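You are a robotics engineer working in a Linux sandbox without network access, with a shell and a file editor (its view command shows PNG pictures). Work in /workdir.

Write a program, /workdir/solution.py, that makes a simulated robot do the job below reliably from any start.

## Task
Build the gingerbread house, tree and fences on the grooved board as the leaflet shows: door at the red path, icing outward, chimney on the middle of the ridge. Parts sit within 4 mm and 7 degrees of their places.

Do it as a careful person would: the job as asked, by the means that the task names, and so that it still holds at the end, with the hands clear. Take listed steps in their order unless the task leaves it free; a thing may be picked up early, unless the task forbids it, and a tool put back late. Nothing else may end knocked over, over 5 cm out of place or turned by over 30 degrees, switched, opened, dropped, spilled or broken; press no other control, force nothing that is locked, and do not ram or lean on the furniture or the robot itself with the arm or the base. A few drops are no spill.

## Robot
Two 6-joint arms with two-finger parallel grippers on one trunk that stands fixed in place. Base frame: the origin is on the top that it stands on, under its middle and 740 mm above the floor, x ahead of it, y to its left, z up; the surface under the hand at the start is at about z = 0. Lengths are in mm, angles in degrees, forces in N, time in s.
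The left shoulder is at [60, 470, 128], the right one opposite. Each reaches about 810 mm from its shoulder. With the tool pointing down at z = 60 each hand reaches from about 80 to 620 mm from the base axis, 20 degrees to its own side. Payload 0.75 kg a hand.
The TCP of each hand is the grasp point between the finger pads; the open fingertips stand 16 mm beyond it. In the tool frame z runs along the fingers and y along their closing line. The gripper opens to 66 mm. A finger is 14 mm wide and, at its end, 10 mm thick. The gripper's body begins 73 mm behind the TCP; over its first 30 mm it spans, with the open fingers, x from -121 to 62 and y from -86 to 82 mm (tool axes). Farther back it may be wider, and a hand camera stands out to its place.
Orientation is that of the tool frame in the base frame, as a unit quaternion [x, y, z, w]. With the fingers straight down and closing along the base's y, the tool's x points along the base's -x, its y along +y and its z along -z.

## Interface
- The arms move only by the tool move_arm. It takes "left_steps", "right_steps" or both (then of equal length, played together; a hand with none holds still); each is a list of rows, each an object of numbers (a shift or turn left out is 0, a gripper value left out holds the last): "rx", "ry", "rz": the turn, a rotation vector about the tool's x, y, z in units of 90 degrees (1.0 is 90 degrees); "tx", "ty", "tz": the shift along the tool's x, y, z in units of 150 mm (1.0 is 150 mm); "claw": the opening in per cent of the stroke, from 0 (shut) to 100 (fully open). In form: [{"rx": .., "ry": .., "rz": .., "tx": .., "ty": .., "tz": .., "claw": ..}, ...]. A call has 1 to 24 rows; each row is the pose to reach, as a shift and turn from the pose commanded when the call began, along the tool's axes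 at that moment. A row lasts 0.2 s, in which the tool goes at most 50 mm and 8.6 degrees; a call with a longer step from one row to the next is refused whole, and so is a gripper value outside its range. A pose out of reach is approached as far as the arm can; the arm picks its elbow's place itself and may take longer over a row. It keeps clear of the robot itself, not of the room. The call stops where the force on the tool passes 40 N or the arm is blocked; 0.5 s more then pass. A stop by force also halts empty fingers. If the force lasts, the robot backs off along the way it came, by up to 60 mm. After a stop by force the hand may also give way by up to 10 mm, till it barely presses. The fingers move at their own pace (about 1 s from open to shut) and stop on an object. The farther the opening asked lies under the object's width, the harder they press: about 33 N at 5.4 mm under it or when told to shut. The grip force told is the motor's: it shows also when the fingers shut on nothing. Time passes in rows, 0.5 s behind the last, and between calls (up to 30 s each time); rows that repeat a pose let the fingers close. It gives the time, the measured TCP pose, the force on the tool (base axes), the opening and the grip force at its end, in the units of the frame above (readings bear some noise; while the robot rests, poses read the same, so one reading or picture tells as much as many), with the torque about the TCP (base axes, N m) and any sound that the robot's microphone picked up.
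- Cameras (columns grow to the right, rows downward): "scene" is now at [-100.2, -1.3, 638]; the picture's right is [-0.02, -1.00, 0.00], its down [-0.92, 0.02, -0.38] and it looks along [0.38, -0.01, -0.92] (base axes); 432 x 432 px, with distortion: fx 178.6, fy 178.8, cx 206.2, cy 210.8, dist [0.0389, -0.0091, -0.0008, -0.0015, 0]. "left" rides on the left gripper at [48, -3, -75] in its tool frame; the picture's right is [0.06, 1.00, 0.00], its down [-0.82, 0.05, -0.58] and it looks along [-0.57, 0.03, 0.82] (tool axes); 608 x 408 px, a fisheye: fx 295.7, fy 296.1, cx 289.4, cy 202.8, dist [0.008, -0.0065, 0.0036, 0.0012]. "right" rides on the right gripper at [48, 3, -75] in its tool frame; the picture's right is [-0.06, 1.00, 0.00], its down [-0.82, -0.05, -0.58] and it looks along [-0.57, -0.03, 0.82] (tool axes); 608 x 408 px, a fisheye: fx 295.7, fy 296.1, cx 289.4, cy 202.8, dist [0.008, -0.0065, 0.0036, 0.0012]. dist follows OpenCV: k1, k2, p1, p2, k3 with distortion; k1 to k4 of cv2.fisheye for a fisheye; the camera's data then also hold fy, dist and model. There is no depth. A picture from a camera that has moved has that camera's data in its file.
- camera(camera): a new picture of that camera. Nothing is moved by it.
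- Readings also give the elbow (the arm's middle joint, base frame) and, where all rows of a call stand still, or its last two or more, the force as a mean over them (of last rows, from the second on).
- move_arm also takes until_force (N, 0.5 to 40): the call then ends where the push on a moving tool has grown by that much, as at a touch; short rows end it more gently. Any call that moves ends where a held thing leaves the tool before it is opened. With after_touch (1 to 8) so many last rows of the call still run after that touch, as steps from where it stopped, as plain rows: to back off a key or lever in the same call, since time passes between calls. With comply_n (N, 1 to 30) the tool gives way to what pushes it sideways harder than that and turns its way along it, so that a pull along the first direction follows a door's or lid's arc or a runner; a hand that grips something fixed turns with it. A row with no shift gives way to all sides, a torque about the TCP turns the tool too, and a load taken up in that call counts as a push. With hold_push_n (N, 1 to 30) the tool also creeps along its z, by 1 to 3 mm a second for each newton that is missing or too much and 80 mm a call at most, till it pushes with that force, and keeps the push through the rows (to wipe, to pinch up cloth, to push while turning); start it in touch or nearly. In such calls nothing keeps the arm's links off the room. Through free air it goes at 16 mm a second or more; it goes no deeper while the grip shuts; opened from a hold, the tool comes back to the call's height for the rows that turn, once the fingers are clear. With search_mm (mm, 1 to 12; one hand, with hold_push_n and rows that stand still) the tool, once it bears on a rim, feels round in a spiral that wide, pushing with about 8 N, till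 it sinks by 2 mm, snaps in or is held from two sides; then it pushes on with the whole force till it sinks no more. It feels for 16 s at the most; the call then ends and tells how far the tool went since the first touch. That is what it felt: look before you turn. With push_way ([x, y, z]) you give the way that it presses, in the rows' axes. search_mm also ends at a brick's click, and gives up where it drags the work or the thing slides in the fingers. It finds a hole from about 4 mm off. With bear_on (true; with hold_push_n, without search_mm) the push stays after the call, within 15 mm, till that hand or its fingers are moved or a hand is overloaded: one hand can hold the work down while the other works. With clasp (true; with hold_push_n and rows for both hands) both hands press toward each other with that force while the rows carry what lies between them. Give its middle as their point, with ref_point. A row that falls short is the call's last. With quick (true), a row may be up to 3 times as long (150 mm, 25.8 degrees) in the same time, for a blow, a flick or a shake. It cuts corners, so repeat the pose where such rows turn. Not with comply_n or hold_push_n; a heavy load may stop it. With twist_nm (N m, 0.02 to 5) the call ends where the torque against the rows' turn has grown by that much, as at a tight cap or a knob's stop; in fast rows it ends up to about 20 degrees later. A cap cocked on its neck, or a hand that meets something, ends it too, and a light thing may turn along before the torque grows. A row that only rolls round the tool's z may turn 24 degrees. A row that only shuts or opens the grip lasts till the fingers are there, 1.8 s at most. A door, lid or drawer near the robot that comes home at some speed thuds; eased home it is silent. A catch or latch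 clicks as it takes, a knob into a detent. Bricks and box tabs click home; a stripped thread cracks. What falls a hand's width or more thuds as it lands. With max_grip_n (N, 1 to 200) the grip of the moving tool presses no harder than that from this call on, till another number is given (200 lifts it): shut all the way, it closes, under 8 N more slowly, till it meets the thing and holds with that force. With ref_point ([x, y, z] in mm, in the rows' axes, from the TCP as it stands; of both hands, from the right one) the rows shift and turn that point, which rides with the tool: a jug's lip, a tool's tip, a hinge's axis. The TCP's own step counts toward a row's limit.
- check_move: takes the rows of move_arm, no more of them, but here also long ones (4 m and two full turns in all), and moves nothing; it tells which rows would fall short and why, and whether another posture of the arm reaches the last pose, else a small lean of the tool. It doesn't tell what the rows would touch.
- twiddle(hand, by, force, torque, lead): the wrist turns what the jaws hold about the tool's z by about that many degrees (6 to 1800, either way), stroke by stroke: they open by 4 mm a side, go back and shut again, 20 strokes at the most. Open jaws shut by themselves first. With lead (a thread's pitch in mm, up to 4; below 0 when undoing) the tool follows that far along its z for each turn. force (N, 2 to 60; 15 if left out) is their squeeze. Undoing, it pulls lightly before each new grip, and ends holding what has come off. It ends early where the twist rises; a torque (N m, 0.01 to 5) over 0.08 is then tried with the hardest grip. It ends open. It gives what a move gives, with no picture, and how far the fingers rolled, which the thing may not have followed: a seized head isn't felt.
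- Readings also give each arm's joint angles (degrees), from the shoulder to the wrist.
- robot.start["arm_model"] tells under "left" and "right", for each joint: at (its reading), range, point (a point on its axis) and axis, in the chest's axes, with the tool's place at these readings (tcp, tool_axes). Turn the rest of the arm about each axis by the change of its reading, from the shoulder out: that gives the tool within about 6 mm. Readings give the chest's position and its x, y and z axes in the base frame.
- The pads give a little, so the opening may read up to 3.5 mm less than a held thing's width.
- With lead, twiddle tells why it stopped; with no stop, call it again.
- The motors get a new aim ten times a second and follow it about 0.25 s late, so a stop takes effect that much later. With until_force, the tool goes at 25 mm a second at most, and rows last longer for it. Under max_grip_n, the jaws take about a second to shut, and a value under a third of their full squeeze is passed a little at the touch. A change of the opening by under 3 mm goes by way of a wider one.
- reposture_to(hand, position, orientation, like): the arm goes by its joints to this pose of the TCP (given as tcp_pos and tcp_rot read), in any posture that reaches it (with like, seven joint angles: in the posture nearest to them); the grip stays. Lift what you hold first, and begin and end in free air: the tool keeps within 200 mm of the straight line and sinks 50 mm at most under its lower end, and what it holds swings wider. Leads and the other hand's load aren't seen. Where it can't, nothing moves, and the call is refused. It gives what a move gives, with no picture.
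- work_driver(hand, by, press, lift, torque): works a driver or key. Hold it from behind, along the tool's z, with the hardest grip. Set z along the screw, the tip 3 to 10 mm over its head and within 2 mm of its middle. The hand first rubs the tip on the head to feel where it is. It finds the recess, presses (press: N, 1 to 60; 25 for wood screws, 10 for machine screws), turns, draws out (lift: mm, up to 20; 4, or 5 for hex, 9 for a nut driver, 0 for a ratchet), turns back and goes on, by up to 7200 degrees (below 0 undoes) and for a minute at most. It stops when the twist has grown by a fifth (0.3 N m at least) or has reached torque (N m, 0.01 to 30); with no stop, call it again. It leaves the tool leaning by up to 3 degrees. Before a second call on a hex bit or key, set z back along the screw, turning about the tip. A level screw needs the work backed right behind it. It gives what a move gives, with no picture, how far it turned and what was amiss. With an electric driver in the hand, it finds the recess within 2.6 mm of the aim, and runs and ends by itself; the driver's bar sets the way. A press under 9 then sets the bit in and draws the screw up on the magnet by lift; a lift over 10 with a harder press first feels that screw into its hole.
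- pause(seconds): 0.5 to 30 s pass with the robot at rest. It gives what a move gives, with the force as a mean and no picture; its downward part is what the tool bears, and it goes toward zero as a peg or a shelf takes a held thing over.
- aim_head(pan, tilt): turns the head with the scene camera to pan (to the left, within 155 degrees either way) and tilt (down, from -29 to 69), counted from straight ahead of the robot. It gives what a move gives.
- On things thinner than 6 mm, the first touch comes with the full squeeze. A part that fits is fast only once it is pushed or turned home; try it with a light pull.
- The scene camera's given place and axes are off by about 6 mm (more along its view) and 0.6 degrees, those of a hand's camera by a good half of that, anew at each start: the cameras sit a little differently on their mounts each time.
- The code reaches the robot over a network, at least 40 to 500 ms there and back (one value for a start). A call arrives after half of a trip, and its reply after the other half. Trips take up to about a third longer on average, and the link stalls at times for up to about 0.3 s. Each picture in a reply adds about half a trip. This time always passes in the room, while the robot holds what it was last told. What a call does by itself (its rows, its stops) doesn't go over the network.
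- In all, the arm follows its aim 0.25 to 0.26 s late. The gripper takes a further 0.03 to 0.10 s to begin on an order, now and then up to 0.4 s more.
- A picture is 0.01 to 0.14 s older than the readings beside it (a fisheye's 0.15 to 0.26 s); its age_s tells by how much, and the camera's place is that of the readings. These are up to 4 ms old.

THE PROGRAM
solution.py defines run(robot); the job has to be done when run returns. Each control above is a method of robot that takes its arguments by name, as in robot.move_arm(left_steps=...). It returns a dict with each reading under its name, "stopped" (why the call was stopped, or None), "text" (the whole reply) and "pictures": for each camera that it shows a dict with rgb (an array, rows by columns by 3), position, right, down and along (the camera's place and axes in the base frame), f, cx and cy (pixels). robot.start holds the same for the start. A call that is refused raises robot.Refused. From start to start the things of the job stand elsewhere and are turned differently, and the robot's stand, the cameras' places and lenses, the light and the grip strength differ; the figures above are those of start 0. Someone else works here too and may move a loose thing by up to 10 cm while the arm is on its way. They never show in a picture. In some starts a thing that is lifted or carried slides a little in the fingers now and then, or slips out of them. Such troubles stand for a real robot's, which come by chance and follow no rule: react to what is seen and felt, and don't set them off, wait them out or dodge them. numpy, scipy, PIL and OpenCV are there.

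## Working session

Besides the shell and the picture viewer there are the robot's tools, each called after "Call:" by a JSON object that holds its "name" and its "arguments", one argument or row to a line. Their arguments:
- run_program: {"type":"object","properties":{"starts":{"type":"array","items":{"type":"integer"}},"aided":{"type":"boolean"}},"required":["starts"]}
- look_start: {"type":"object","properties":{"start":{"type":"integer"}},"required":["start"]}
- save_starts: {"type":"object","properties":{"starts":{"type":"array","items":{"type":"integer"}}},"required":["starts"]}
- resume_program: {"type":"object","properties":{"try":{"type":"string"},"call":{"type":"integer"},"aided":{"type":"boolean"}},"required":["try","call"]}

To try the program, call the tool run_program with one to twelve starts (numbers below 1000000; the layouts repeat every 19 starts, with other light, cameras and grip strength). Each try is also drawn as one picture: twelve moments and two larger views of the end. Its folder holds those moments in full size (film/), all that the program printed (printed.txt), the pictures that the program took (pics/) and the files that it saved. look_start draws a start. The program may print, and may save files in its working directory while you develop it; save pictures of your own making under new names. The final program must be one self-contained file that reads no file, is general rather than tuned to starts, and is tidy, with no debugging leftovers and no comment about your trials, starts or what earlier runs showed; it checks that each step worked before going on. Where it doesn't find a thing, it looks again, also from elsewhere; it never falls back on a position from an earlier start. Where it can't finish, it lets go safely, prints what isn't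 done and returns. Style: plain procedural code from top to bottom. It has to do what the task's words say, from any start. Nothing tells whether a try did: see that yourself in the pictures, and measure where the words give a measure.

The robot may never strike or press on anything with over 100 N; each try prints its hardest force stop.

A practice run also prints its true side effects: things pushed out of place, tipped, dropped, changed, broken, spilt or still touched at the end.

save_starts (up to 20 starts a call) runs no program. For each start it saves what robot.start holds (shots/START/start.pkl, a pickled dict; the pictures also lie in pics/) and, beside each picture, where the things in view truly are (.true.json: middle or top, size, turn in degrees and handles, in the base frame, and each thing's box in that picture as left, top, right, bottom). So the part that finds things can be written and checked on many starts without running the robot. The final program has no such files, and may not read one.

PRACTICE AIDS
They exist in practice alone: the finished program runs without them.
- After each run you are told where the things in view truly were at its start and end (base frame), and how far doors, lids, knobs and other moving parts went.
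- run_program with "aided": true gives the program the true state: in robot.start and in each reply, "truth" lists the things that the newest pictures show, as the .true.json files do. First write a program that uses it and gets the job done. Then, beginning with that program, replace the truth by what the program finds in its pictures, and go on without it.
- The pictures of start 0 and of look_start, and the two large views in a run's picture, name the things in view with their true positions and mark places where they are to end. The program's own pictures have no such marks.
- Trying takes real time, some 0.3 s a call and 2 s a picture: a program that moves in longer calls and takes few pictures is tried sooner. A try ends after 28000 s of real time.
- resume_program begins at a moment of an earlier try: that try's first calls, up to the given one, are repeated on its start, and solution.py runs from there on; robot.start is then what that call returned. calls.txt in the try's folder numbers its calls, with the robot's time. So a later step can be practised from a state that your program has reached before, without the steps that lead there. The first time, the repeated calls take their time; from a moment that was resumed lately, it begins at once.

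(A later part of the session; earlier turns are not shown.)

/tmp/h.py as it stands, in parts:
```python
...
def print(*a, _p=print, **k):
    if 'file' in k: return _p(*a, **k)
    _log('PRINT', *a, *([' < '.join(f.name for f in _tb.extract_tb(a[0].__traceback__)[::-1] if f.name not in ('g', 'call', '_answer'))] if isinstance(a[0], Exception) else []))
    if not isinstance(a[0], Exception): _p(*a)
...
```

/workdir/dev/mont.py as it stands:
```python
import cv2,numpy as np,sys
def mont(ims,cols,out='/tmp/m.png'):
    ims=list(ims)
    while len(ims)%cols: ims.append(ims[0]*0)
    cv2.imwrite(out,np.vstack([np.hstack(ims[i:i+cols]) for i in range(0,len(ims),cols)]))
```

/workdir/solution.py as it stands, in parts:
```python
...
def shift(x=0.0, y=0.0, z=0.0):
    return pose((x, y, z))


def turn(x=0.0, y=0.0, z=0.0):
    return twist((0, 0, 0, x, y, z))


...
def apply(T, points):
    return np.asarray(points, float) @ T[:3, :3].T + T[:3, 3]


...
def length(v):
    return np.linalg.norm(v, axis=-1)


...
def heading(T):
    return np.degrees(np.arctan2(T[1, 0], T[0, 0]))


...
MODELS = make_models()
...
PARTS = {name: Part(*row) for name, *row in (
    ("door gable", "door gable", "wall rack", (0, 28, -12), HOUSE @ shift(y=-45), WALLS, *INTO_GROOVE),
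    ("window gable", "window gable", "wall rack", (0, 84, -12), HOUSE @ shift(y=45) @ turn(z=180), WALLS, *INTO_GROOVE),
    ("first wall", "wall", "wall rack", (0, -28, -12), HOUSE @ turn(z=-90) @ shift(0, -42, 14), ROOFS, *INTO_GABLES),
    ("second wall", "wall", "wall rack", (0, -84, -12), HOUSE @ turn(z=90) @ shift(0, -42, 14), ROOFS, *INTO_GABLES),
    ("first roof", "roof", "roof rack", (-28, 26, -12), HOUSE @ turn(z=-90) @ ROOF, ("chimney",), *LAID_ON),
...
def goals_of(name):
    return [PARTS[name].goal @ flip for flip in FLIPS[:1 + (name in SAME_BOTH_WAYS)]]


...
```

View /workdir/runs/033_start1011/film.png

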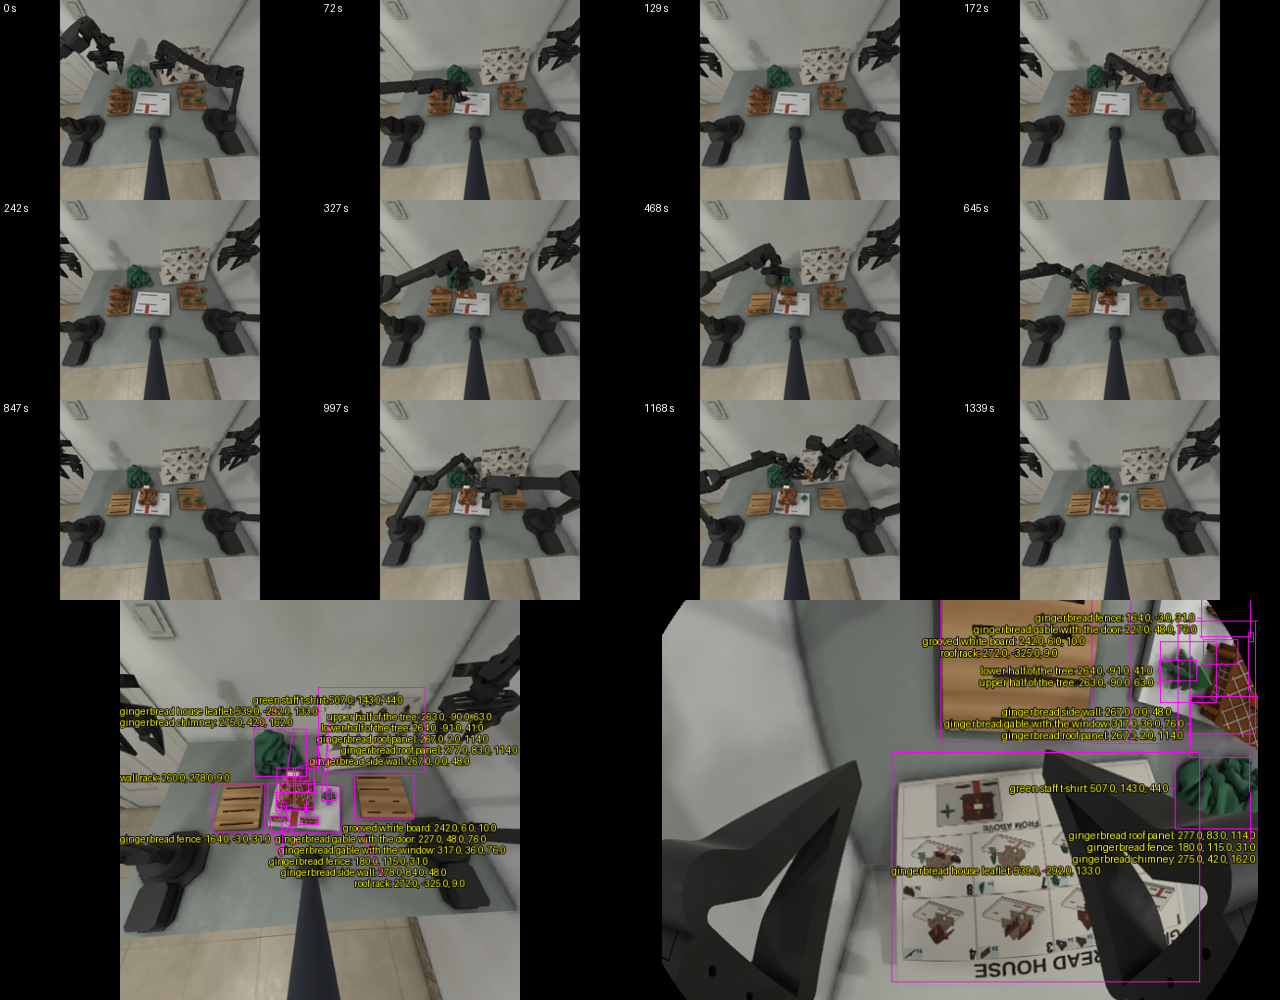

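```bash
cd /workdir; cat > /tmp/final_check.py <<'E'
exec(open('/workdir/dev/lib.py').read())
D="""1000: 253,-63,-71; 221,-32 307,-3 278,-57 252,22 149,8 251,23 276,-56 187,-106 316,-139 316,-139 264,-17
1001: 253,-26,-18; 209,-33 237,52 264,-3 184,22 135,-67 183,22 262,-3 249,-105 353,-21 353,-21 223,8
1002: 334,-37,8; 298,-62 286,27 333,-12 251,-22 246,-125 250,-23 332,-11 365,-109 423,10 422,10 292,-17
1003: 271,-13,-84; 247,24 336,34 296,-13 288,70 185,78 287,71 296,-11 198,-41 316,-102 316,-101 291,29
1004: 297,-57,-64; 261,-29 342,11 320,-47 284,28 185,0 283,28 320,-46 238,-108 370,-124 370,-124 301,-10
1005: 207,-13,-79; 180,22 268,40 233,-10 216,71 113,70 216,72 231,-9 137,-47 260,-97 261,-96 222,31
1006: 249,-14,-172; 286,11 298,-78 251,-39 333,-28 338,74 334,-28 251,-38 219,59 162,-61 162,-61 292,-33
1007: 268,-4,-92; 249,36 339,33 293,-7 297,76 196,98 296,76 293,-6 191,-21 300,-98 300,-98 294,35
1008: 282,-43,-170; 318,-17 334,-105 284,-68 366,-54 368,49 367,-54 286,-68 250,29 196,-93 197,-93 326,-62
1009: 305,-3,32; 283,-41 235,35 294,19 223,-24 262,-120 223,-26 292,20 363,-56 366,77 365,77 258,-2
1010: 295,-67,-97; 280,-24 370,-35 320,-71 330,11 231,41 330,12 321,-70 217,-78 320,-163 320,-162 325,-29
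1011: 242,6,-98; 227,48 317,36 267,0 277,83 180,115 278,84 267,2 164,-3 264,-91 263,-90 275,42"""
order=['door gable','window gable','wall','roof','fence','wall','roof','fence','lower tree','upper tree','chimney']
print({n:apply(shift(z=20)@p.goal,MODELS[p.model]['box'].mean(0)).round(1).tolist() for n,p in PARTS.items()})
for l in D.splitlines():
    s,r=l.split(':'); b,r=r.split(';'); x,y,a=map(float,b.split(',')); P=[np.array(list(map(float,t.split(',')))) for t in r.split()]
    B=shift(x,y,20)@turn(z=a); used=[];E=[]
    for m,p in zip(order,P):
        c=[(length(apply(B@q.goal,MODELS[m]['box'].mean(0))[:2]-p),n) for n,q in PARTS.items() if q.model==m]
        e,n=min(c); used.append(n); E.append(e)
    print(s,len(set(used)),np.round(E,1),'max %.1f'%max(E))
E
python3 /tmp/final_check.py
python3 - <<'E'
import cv2,glob,numpy as np
ims=[]
for d in sorted(glob.glob('/workdir/runs/033_start*')):
    f=sorted(glob.glob(d+'/film/*.png'))[-1]; im=cv2.imread(f); h,w=im.shape[:2]
    c=im[int(h*.33):int(h*.66),int(w*.3):int(w*.7)]; c=cv2.resize(c,(400,330),interpolation=cv2.INTER_CUBIC)
    c=(255*(c/255.)**.8).astype('u1'); cv2.putText(c,d[-4:],(5,20),0,.7,(0,255,255),2); ims.append(c)
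cv2.imwrite('/tmp/ends033.png',np.vstack([np.hstack(ims[i:i+4]) for i in (0,4,8)]))
E
for d in runs/033_start*; do echo $d $(md5sum < $d/solution.py | cut -c1-8) "$(cat $d/printed.txt | tr '\n' '|')"; done
```

```text
{'door gable': [-40.0, -20.0, 75.4], 'window gable': [-40.0, 70.0, 75.4], 'first wall': [-82.0, 25.0, 47.9], 'second wall': [2.0, 25.0, 47.9], 'first roof': [-81.1, 25.0, 113.5], 'second roof': [1.1, 25.0, 113.5], 'chimney': [-40.0, 25.0, 161.7], 'lower tree': [93.0, 35.0, 41.1], 'upper tree': [93.0, 35.0, 63.0], 'first fence': [-100.0, -76.0, 30.4], 'second fence': [20.0, -76.0, 30.4]}
1000 11 [0.3 1.  0.8 1.8 1.3 1.1 1.  0.9 0.7 0.7 0.4] max 1.8
1001 11 [0.4 1.  1.4 1.  0.7 1.1 0.5 0.7 0.9 0.9 2.2] max 2.2
1002 11 [0.9 1.4 0.5 1.7 1.3 0.9 1.1 0.8 1.9 1.  1.4] max 1.9
1003 11 [0.7 0.4 0.6 0.7 0.5 0.3 0.5 0.5 0.5 1.  0.8] max 1.0
1004 11 [1.  1.4 0.9 1.1 0.5 0.6 1.1 0.6 1.5 1.5 0.9] max 1.5
1005 11 [0.5 0.4 1.1 0.4 0.7 0.3 0.8 0.8 1.1 2.5 1.9] max 2.5
1006 11 [0.4 0.4 0.5 0.6 1.3 0.7 1.  0.6 0.6 0.6 0.2] max 1.3
1007 11 [0.8 0.6 0.2 1.2 0.8 1.1 0.1 0.5 0.3 0.3 0.4] max 1.2
1008 11 [0.6 0.5 0.4 0.5 0.7 0.6 0.8 1.1 0.8 0.8 1.4] max 1.4
1009 11 [1.3 1.  0.6 0.8 1.6 1.1 1.4 1.1 1.2 1.1 1. ] max 1.6
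1010 11 [0.9 1.1 1.1 0.6 0.9 0.7 1.8 0.4 1.7 2.2 1.4] max 2.2
1011 11 [0.9 0.2 0.8 1.1 0.9 0.3 0.7 0.2 0.3 1.2 2.7] max 2.7
runs/033_start1000 8477965e All parts are in their places.|
runs/033_start1001 8477965e All parts are in their places.|
runs/033_start1002 8477965e All parts are in their places.|
runs/033_start1003 8477965e All parts are in their places.|
runs/033_start1004 8477965e All parts are in their places.|
runs/033_start1005 8477965e All parts are in their places.|
runs/033_start1006 8477965e All parts are in their places.|
runs/033_start1007 8477965e All parts are in their places.|
runs/033_start1008 8477965e All parts are in their places.|
runs/033_start1009 8477965e All parts are in their places.|
runs/033_start1010 8477965e All parts are in their places.|
runs/033_start1011 8477965e a pose is out of the right arm's reach|there is no free way for the right arm|All parts are in their places.|
```

View /tmp/ends033.png

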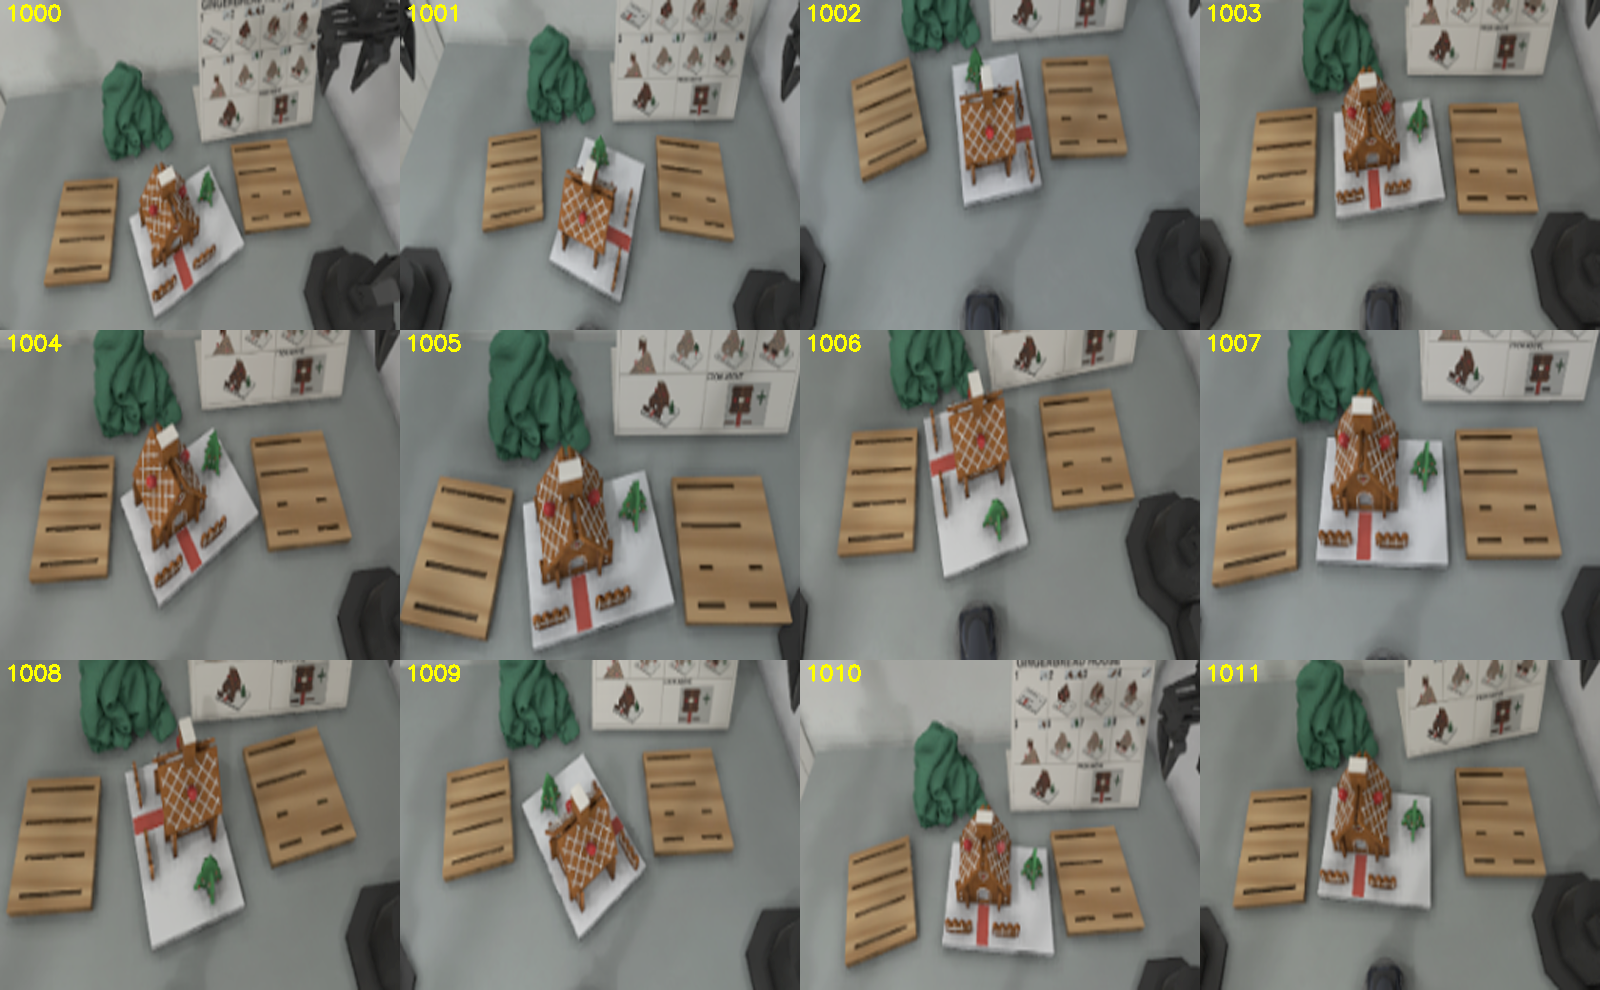

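Call:
{"name": "run_program", "arguments": {
  "starts": [1012,1013,1014,1015,1016,1017,1018],
  "aided": false
}}

```text
start 1012: the program ran to its end; ended at 1212 s after 522 calls; force stops 0; side effects: none; picture: runs/034_start1012/film.png
truly, at the start (base frame, mm): grooved white board middle [296.0, -49.0, 10.0], turned -94.0 degrees; gingerbread gable with the door middle [342.0, 227.0, 76.0], turned -82.0 degrees; gingerbread gable with the window middle [398.0, 235.0, 76.0], turned -82.0 degrees; gingerbread side wall middle [232.0, 211.0, 34.0], turned -82.0 degrees; gingerbread roof panel middle [338.0, -331.0, 53.0], turned -90.0 degrees; gingerbread fence middle [238.0, -309.0, 31.0], turned -90.0 degrees; gingerbread side wall middle [287.0, 219.0, 34.0], turned -82.0 degrees; gingerbread roof panel middle [400.0, -332.0, 53.0], turned -90.0 degrees; gingerbread fence middle [237.0, -409.0, 31.0], turned -90.0 degrees; lower half of the tree middle [288.0, -309.0, 41.0], turned -90.0 degrees; upper half of the tree middle [287.0, -409.0, 53.0], turned -90.0 degrees; gingerbread chimney middle [465.0, -349.0, 27.0], turned 74.0 degrees; wall rack middle [315.0, 223.0, 9.0], turned -82.0 degrees; roof rack middle [321.0, -359.0, 9.0], turned -90.0 degrees; green staff t-shirt middle [557.0, 93.0, 44.0]; gingerbread house leaflet middle [605.0, -325.0, 133.0], turned -90.0 degrees
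truly, at the end (base frame, mm): grooved white board middle [296.0, -49.0, 10.0], turned -94.0 degrees; gingerbread gable with the door middle [279.0, -8.0, 76.0], turned -94.0 degrees; gingerbread gable with the window middle [369.0, -15.0, 76.0], turned 86.0 degrees; gingerbread side wall middle [321.0, -53.0, 48.0], turned -4.0 degrees; gingerbread roof panel middle [328.0, 29.0, 114.0], turned 176.0 degrees; gingerbread fence middle [228.0, 56.0, 31.0], turned -94.0 degrees; gingerbread side wall middle [327.0, 30.0, 48.0], turned 176.0 degrees; gingerbread roof panel middle [320.0, -52.0, 114.0], turned -4.0 degrees; gingerbread fence middle [219.0, -63.0, 31.0], turned -95.0 degrees; lower half of the tree middle [325.0, -144.0, 41.0], turned -94.0 degrees; upper half of the tree middle [325.0, -144.0, 63.0], turned -4.0 degrees; gingerbread chimney middle [324.0, -11.0, 162.0], turned 86.0 degrees; roof rack middle [320.0, -359.0, 9.0], turned -90.0 degrees; wall rack middle [315.0, 223.0, 9.0], turned -82.0 degrees; gingerbread house leaflet middle [605.0, -325.0, 133.0], turned -90.0 degrees
the right arm was stopped: stopped in row 7 (right hand): the held thing left the tool; the commanded pose is now the measured one
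All parts are in their places.

start 1013: the program ran to its end; ended at 1552 s after 659 calls; force stops 0; side effects: none; picture: runs/034_start1013/film.png
truly, at the start (base frame, mm): grooved white board middle [302.0, -41.0, 10.0], turned -173.0 degrees; gingerbread gable with the door middle [343.0, 217.0, 76.0], turned -78.0 degrees; gingerbread gable with the window middle [397.0, 228.0, 76.0], turned -78.0 degrees; gingerbread side wall middle [233.0, 193.0, 34.0], turned -78.0 degrees; gingerbread roof panel middle [345.0, -285.0, 53.0], turned -91.0 degrees; gingerbread fence middle [244.0, -260.0, 31.0], turned -91.0 degrees; gingerbread side wall middle [288.0, 205.0, 34.0], turned -78.0 degrees; gingerbread roof panel middle [407.0, -286.0, 53.0], turned -91.0 degrees; gingerbread fence middle [242.0, -360.0, 31.0], turned -91.0 degrees; lower half of the tree middle [294.0, -262.0, 41.0], turned -91.0 degrees; upper half of the tree middle [292.0, -361.0, 53.0], turned -91.0 degrees; gingerbread chimney middle [405.0, -462.0, 27.0], turned -158.0 degrees; wall rack middle [315.0, 211.0, 9.0], turned -78.0 degrees; roof rack middle [327.0, -312.0, 9.0], turned -91.0 degrees; green staff t-shirt middle [557.0, 93.0, 44.0]; gingerbread house leaflet middle [583.0, -274.0, 133.0], turned -90.0 degrees
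truly, at the end (base frame, mm): grooved white board middle [302.0, -41.0, 10.0], turned -173.0 degrees; gingerbread gable with the door middle [340.0, -16.0, 76.0], turned -173.0 degrees; gingerbread gable with the window middle [351.0, -105.0, 76.0], turned 7.0 degrees; gingerbread side wall middle [304.0, -66.0, 48.0], turned -83.0 degrees; gingerbread roof panel middle [386.0, -55.0, 114.0], turned 97.0 degrees; gingerbread fence middle [392.0, 47.0, 31.0], turned -173.0 degrees; gingerbread side wall middle [387.0, -56.0, 48.0], turned 97.0 degrees; gingerbread roof panel middle [305.0, -65.0, 114.0], turned -83.0 degrees; gingerbread fence middle [272.0, 32.0, 31.0], turned -173.0 degrees; lower half of the tree middle [214.0, -87.0, 41.0], turned -173.0 degrees; upper half of the tree middle [215.0, -87.0, 63.0], turned -83.0 degrees; gingerbread chimney middle [345.0, -62.0, 162.0], turned -173.0 degrees; roof rack middle [326.0, -312.0, 9.0], turned -91.0 degrees; wall rack middle [317.0, 211.0, 9.0], turned -78.0 degrees; gingerbread house leaflet middle [583.0, -274.0, 133.0], turned -90.0 degrees
All parts are in their places.

start 1014: the program ran to its end; ended at 1200 s after 519 calls; force stops 0; side effects: none; picture: runs/034_start1014/film.png
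truly, at the start (base frame, mm): grooved white board middle [277.0, -52.0, 10.0], turned 91.0 degrees; gingerbread gable with the door middle [330.0, 265.0, 76.0], turned -79.0 degrees; gingerbread gable with the window middle [385.0, 276.0, 76.0], turned -79.0 degrees; gingerbread side wall middle [220.0, 243.0, 34.0], turned -79.0 degrees; gingerbread roof panel middle [349.0, -300.0, 53.0], turned -89.0 degrees; gingerbread fence middle [248.0, -279.0, 31.0], turned -89.0 degrees; gingerbread side wall middle [275.0, 254.0, 34.0], turned -79.0 degrees; gingerbread roof panel middle [411.0, -299.0, 53.0], turned -89.0 degrees; gingerbread fence middle [249.0, -379.0, 31.0], turned -89.0 degrees; lower half of the tree middle [298.0, -278.0, 41.0], turned -89.0 degrees; upper half of the tree middle [299.0, -378.0, 53.0], turned -89.0 degrees; gingerbread chimney middle [388.0, -463.0, 27.0], turned -21.0 degrees; wall rack middle [303.0, 259.0, 9.0], turned -79.0 degrees; roof rack middle [333.0, -328.0, 9.0], turned -89.0 degrees; green staff t-shirt middle [557.0, 93.0, 44.0]; gingerbread house leaflet middle [581.0, -294.0, 133.0], turned -86.0 degrees
truly, at the end (base frame, mm): grooved white board middle [277.0, -52.0, 10.0], turned 91.0 degrees; gingerbread gable with the door middle [298.0, -91.0, 76.0], turned 91.0 degrees; gingerbread gable with the window middle [208.0, -93.0, 76.0], turned -89.0 degrees; gingerbread side wall middle [252.0, -50.0, 48.0], turned -179.0 degrees; gingerbread roof panel middle [254.0, -133.0, 114.0], turned 1.0 degrees; gingerbread fence middle [354.0, -151.0, 31.0], turned 91.0 degrees; gingerbread side wall middle [254.0, -134.0, 48.0], turned 1.0 degrees; gingerbread roof panel middle [252.0, -51.0, 114.0], turned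 -179.0 degrees; gingerbread fence middle [353.0, -31.0, 31.0], turned 91.0 degrees; lower half of the tree middle [241.0, 41.0, 41.0], turned 91.0 degrees; upper half of the tree middle [241.0, 41.0, 63.0], turned 1.0 degrees; gingerbread chimney middle [254.0, -92.0, 162.0], turned 91.0 degrees; roof rack middle [333.0, -328.0, 9.0], turned -89.0 degrees; wall rack middle [303.0, 259.0, 9.0], turned -79.0 degrees; gingerbread house leaflet middle [581.0, -294.0, 133.0], turned -86.0 degrees
All parts are in their places.

start 1015: the program ran to its end; ended at 1159 s after 530 calls; force stops 0; side effects: none; picture: runs/034_start1015/film.png
truly, at the start (base frame, mm): grooved white board middle [224.0, 16.0, 10.0], turned -14.0 degrees; gingerbread gable with the door middle [294.0, 256.0, 76.0], turned -86.0 degrees; gingerbread gable with the window middle [350.0, 260.0, 76.0], turned -86.0 degrees; gingerbread side wall middle [182.0, 249.0, 34.0], turned -86.0 degrees; gingerbread roof panel middle [288.0, -247.0, 53.0], turned -88.0 degrees; gingerbread fence middle [186.0, -228.0, 31.0], turned -88.0 degrees; gingerbread side wall middle [238.0, 253.0, 34.0], turned -86.0 degrees; gingerbread roof panel middle [350.0, -246.0, 53.0], turned -88.0 degrees; gingerbread fence middle [189.0, -328.0, 31.0], turned -88.0 degrees; lower half of the tree middle [236.0, -227.0, 41.0], turned -88.0 degrees; upper half of the tree middle [239.0, -327.0, 53.0], turned -88.0 degrees; gingerbread chimney middle [315.0, -425.0, 12.0], turned 25.0 degrees; wall rack middle [266.0, 254.0, 9.0], turned -86.0 degrees; gingerbread house leaflet middle [522.0, -272.0, 133.0], turned -83.0 degrees; green staff t-shirt middle [507.0, 143.0, 44.0]; roof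 rack middle [271.0, -276.0, 9.0], turned -88.0 degrees
truly, at the end (base frame, mm): grooved white board middle [224.0, 16.0, 10.0], turned -14.0 degrees; gingerbread gable with the door middle [180.0, 5.0, 76.0], turned -14.0 degrees; gingerbread gable with the window middle [203.0, 92.0, 76.0], turned 166.0 degrees; gingerbread side wall middle [233.0, 39.0, 48.0], turned 76.0 degrees; gingerbread roof panel middle [152.0, 60.0, 114.0], turned -104.0 degrees; gingerbread fence middle [109.0, -33.0, 31.0], turned -14.0 degrees; gingerbread side wall middle [151.0, 59.0, 48.0], turned -104.0 degrees; gingerbread roof panel middle [231.0, 40.0, 114.0], turned 76.0 degrees; gingerbread fence middle [224.0, -62.0, 31.0], turned -14.0 degrees; lower half of the tree middle [323.0, 28.0, 41.0], turned -14.0 degrees; upper half of the tree middle [323.0, 28.0, 63.0], turned 76.0 degrees; gingerbread chimney middle [192.0, 50.0, 162.0], turned -14.0 degrees; roof rack middle [272.0, -276.0, 9.0], turned -89.0 degrees; wall rack middle [266.0, 255.0, 9.0], turned -86.0 degrees; gingerbread house leaflet middle [522.0, -272.0, 133.0], turned -83.0 degrees; green staff t-shirt middle [507.0, 143.0, 44.0]
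All parts are in their places.

start 1016: the program ran to its end; ended at 1243 s after 522 calls; force stops 0; side effects: none; picture: runs/034_start1016/film.png
truly, at the start (base frame, mm): grooved white board middle [232.0, -8.0, 10.0], turned -71.0 degrees; gingerbread gable with the door middle [295.0, 291.0, 76.0], turned -86.0 degrees; gingerbread gable with the window middle [351.0, 294.0, 76.0], turned -86.0 degrees; gingerbread side wall middle [184.0, 283.0, 34.0], turned -86.0 degrees; gingerbread roof panel middle [287.0, -262.0, 53.0], turned -90.0 degrees; gingerbread fence middle [186.0, -240.0, 31.0], turned -90.0 degrees; gingerbread side wall middle [239.0, 287.0, 34.0], turned -86.0 degrees; gingerbread roof panel middle [349.0, -262.0, 53.0], turned -90.0 degrees; gingerbread fence middle [186.0, -340.0, 31.0], turned -90.0 degrees; lower half of the tree middle [236.0, -240.0, 41.0], turned -90.0 degrees; upper half of the tree middle [236.0, -340.0, 53.0], turned -90.0 degrees; gingerbread chimney middle [393.0, -426.0, 27.0], turned 76.0 degrees; wall rack middle [267.0, 289.0, 9.0], turned -86.0 degrees; green staff t-shirt middle [507.0, 143.0, 44.0]; roof rack middle [270.0, -290.0, 9.0], turned -90.0 degrees; gingerbread house leaflet middle [549.0, -302.0, 133.0], turned -92.0 degrees
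truly, at the end (base frame, mm): grooved white board middle [232.0, -8.0, 10.0], turned -71.0 degrees; gingerbread gable with the door middle [200.0, 23.0, 76.0], turned -71.0 degrees; gingerbread gable with the window middle [286.0, 52.0, 76.0], turned 109.0 degrees; gingerbread side wall middle [257.0, -2.0, 48.0], turned 19.0 degrees; gingerbread roof panel middle [231.0, 77.0, 114.0], turned -161.0 degrees; gingerbread fence middle [128.0, 62.0, 31.0], turned -71.0 degrees; gingerbread side wall middle [230.0, 77.0, 48.0], turned -161.0 degrees; gingerbread roof panel middle [256.0, -1.0, 114.0], turned 19.0 degrees; gingerbread fence middle [167.0, -51.0, 31.0], turned -71.0 degrees; lower half of the tree middle [295.0, -84.0, 41.0], turned -71.0 degrees; upper half of the tree middle [295.0, -84.0, 63.0], turned -161.0 degrees; gingerbread chimney middle [244.0, 38.0, 162.0], turned 109.0 degrees; roof rack middle [270.0, -290.0, 9.0], turned -90.0 degrees; wall rack middle [266.0, 289.0, 9.0], turned -86.0 degrees; gingerbread house leaflet middle [549.0, -302.0, 133.0], turned -92.0 degrees; green staff t-shirt middle [507.0, 143.0, 44.0]
All parts are in their places.

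start 1017: the program ran to its end; ended at 1281 s after 525 calls; force stops 0; side effects: none; picture: runs/034_start1017/film.png
truly, at the start (base frame, mm): grooved white board middle [235.0, -15.0, 10.0], turned 17.0 degrees; gingerbread gable with the door middle [285.0, 293.0, 76.0], turned -71.0 degrees; gingerbread gable with the window middle [338.0, 311.0, 76.0], turned -71.0 degrees; gingerbread side wall middle [179.0, 257.0, 34.0], turned -71.0 degrees; gingerbread roof panel middle [296.0, -267.0, 53.0], turned -91.0 degrees; gingerbread fence middle [196.0, -243.0, 31.0], turned -91.0 degrees; gingerbread side wall middle [232.0, 275.0, 34.0], turned -71.0 degrees; gingerbread roof panel middle [358.0, -268.0, 53.0], turned -91.0 degrees; gingerbread fence middle [194.0, -343.0, 31.0], turned -91.0 degrees; lower half of the tree middle [246.0, -244.0, 41.0], turned -91.0 degrees; upper half of the tree middle [244.0, -344.0, 53.0], turned -91.0 degrees; gingerbread chimney middle [363.0, -438.0, 12.0], turned 24.0 degrees; wall rack middle [258.0, 284.0, 9.0], turned -71.0 degrees; green staff t-shirt middle [507.0, 143.0, 44.0]; roof rack middle [279.0, -295.0, 9.0], turned -91.0 degrees; gingerbread house leaflet middle [528.0, -270.0, 133.0], turned -94.0 degrees
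truly, at the end (base frame, mm): grooved white board middle [235.0, -15.0, 10.0], turned 17.0 degrees; gingerbread gable with the door middle [203.0, -46.0, 76.0], turned 17.0 degrees; gingerbread gable with the window middle [176.0, 40.0, 76.0], turned -163.0 degrees; gingerbread side wall middle [230.0, 9.0, 48.0], turned 107.0 degrees; gingerbread roof panel middle [150.0, -14.0, 114.0], turned -73.0 degrees; gingerbread fence middle [163.0, -117.0, 31.0], turned 17.0 degrees; gingerbread side wall middle [150.0, -16.0, 48.0], turned -73.0 degrees; gingerbread roof panel middle [228.0, 10.0, 114.0], turned 107.0 degrees; gingerbread fence middle [277.0, -81.0, 31.0], turned 17.0 degrees; lower half of the tree middle [314.0, 47.0, 41.0], turned 17.0 degrees; upper half of the tree middle [314.0, 47.0, 63.0], turned 107.0 degrees; gingerbread chimney middle [189.0, -3.0, 162.0], turned -163.0 degrees; roof rack middle [275.0, -295.0, 9.0], turned -92.0 degrees; wall rack middle [258.0, 284.0, 9.0], turned -71.0 degrees; gingerbread house leaflet middle [528.0, -270.0, 133.0], turned -94.0 degrees; green staff t-shirt middle [507.0, 143.0, 44.0]
All parts are in their places.

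start 1018: the program ran to its end; ended at 1226 s after 497 calls; force stops 0; side effects: none; picture: runs/034_start1018/film.png
truly, at the start (base frame, mm): grooved white board middle [207.0, 8.0, 10.0], turned 84.0 degrees; gingerbread gable with the door middle [294.0, 263.0, 76.0], turned -90.0 degrees; gingerbread gable with the window middle [350.0, 262.0, 76.0], turned -90.0 degrees; gingerbread side wall middle [182.0, 263.0, 34.0], turned -90.0 degrees; gingerbread roof panel middle [287.0, -262.0, 53.0], turned -90.0 degrees; gingerbread fence middle [186.0, -240.0, 31.0], turned -90.0 degrees; gingerbread side wall middle [238.0, 263.0, 34.0], turned -90.0 degrees; gingerbread roof panel middle [349.0, -262.0, 53.0], turned -90.0 degrees; gingerbread fence middle [186.0, -340.0, 31.0], turned -90.0 degrees; lower half of the tree middle [236.0, -240.0, 41.0], turned -90.0 degrees; upper half of the tree middle [236.0, -340.0, 53.0], turned -90.0 degrees; gingerbread chimney middle [406.0, -375.0, 27.0], turned 25.0 degrees; wall rack middle [266.0, 263.0, 9.0], turned -90.0 degrees; green staff t-shirt middle [507.0, 143.0, 44.0]; gingerbread house leaflet middle [544.0, -262.0, 133.0], turned -89.0 degrees; roof rack middle [270.0, -290.0, 9.0], turned -90.0 degrees
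truly, at the end (base frame, mm): grooved white board middle [207.0, 8.0, 10.0], turned 84.0 degrees; gingerbread gable with the door middle [223.0, -35.0, 76.0], turned 84.0 degrees; gingerbread gable with the window middle [133.0, -25.0, 76.0], turned -96.0 degrees; gingerbread side wall middle [183.0, 11.0, 48.0], turned 174.0 degrees; gingerbread roof panel middle [173.0, -71.0, 114.0], turned -6.0 degrees; gingerbread fence middle [271.0, -100.0, 31.0], turned 84.0 degrees; gingerbread side wall middle [173.0, -72.0, 48.0], turned -6.0 degrees; gingerbread roof panel middle [182.0, 11.0, 114.0], turned 174.0 degrees; gingerbread fence middle [285.0, 19.0, 31.0], turned 83.0 degrees; lower half of the tree middle [183.0, 103.0, 41.0], turned 84.0 degrees; upper half of the tree middle [183.0, 103.0, 63.0], turned 174.0 degrees; gingerbread chimney middle [177.0, -30.0, 162.0], turned 84.0 degrees; roof rack middle [269.0, -290.0, 9.0], turned -89.0 degrees; wall rack middle [262.0, 263.0, 9.0], turned -90.0 degrees; gingerbread house leaflet middle [544.0, -262.0, 133.0], turned -89.0 degrees; green staff t-shirt middle [507.0, 143.0, 44.0]
All parts are in their places.
```

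```bash
cd /workdir; cat > /tmp/final_check2.py <<'E'
exec(open('/workdir/dev/lib.py').read())
D="""1012: 296,-49,-94; 279,-8,-94 369,-15,86 321,-53,-4 328,29,176 228,56,-94 327,30,176 320,-52,-4 219,-63,-95 325,-144,-94 325,-144,-4 324,-11,86
1013: 302,-41,-173; 340,-16,-173 351,-105,7 304,-66,-83 386,-55,97 392,47,-173 387,-56,97 305,-65,-83 272,32,-173 214,-87,-173 215,-87,-83 345,-62,-173
1014: 277,-52,91; 298,-91,91 208,-93,-89 252,-50,-179 254,-133,1 354,-151,91 254,-134,1 252,-51,-179 353,-31,91 241,41,91 241,41,1 254,-92,91
1015: 224,16,-14; 180,5,-14 203,92,166 233,39,76 152,60,-104 109,-33,-14 151,59,-104 231,40,76 224,-62,-14 323,28,-14 323,28,76 192,50,-14
1016: 232,-8,-71; 200,23,-71 286,52,109 257,-2,19 231,77,-161 128,62,-71 230,77,-161 256,-1,19 167,-51,-71 295,-84,-71 295,-84,-161 244,38,109
1017: 235,-15,17; 203,-46,17 176,40,-163 230,9,107 150,-14,-73 163,-117,17 150,-16,-73 228,10,107 277,-81,17 314,47,17 314,47,107 189,-3,-163
1018: 207,8,84; 223,-35,84 133,-25,-96 183,11,174 173,-71,-6 271,-100,84 173,-72,-6 182,11,174 285,19,83 183,103,84 183,103,174 177,-30,84"""
order=['door gable','window gable','wall','roof','fence','wall','roof','fence','lower tree','upper tree','chimney']
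for l in D.splitlines():
    s,r=l.split(':'); b,r=r.split(';'); x,y,a=map(float,b.split(',')); P=[np.array(list(map(float,t.split(',')))) for t in r.split()]
    B=shift(x,y,20)@turn(z=a); used=[];E=[];A=[]
    for m,p in zip(order,P):
        c=[(length(apply(B@q.goal,MODELS[m]['box'].mean(0))[:2]-p[:2]),n) for n,q in PARTS.items() if q.model==m]
        e,n=min(c); used.append(n); E.append(e); A.append(min(abs((heading(B@g)-p[2]+180)%360-180) for g in goals_of(n)))
    print(s,len(set(used)),np.round(E,1),'max %.1f mm %.1f deg'%(max(E),max(A)))
E
python3 /tmp/final_check2.py
python3 - <<'E'
import cv2,glob,numpy as np
ims=[]
for d in sorted(glob.glob('/workdir/runs/034_start*')):
    f=sorted(glob.glob(d+'/film/*.png'))[-1]; im=cv2.imread(f); h,w=im.shape[:2]
    c=im[int(h*.33):int(h*.66),int(w*.3):int(w*.7)]; c=cv2.resize(c,(400,330),interpolation=cv2.INTER_CUBIC)
    c=(255*(c/255.)**.8).astype('u1'); cv2.putText(c,d[-4:],(5,20),0,.7,(0,255,255),2); ims.append(c)
ims.append(ims[0]*0)
cv2.imwrite('/tmp/ends034.png',np.vstack([np.hstack(ims[i:i+4]) for i in (0,4)]))
E
grep -n -i "left the\|stopped" runs/034_start1012/calls.txt | cut -c1-300 | head; head -5 runs/034_start1012/calls.txt | cut -c1-300; ls runs/034_start1012/pics | wc -l; md5sum solution.py
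```

```text
1012 11 [0.3 1.1 0.3 1.8 0.8 1.1 0.9 0.7 0.6 0.6 0.3] max 1.8 mm 1.0 deg
1013 11 [0.8 1.  0.9 1.  0.4 0.6 1.4 0.9 0.1 1.  1.1] max 1.4 mm 0.0 deg
1014 11 [0.7 0.4 0.4 0.8 0.8 0.7 0.3 0.5 0.9 0.9 1.4] max 1.4 mm 0.0 deg
1015 11 [1.3 1.8 1.3 0.7 0.7 1.2 0.2 1.2 0.6 0.6 0.8] max 1.8 mm 0.0 deg
1016 11 [0.3 1.  0.8 1.8 0.5 1.3 0.1 0.7 0.7 0.7 1.4] max 1.8 mm 0.0 deg
1017 11 [0.4 0.4 0.6 0.8 1.4 1.2 1.1 1.1 1.4 1.4 0.5] max 1.4 mm 0.0 deg
1018 11 [1.2 0.6 1.7 1.1 1.3 1.2 0.8 1.  1.6 1.6 1.3] max 1.7 mm 1.0 deg
1 0.9 s reposture_to
2 4.2 s move_arm
3 5.0 s reposture_to
4 8.3 s move_arm
5 8.4 s camera
332
8477965ea926519c3219d82e17a7a77c  solution.py
```

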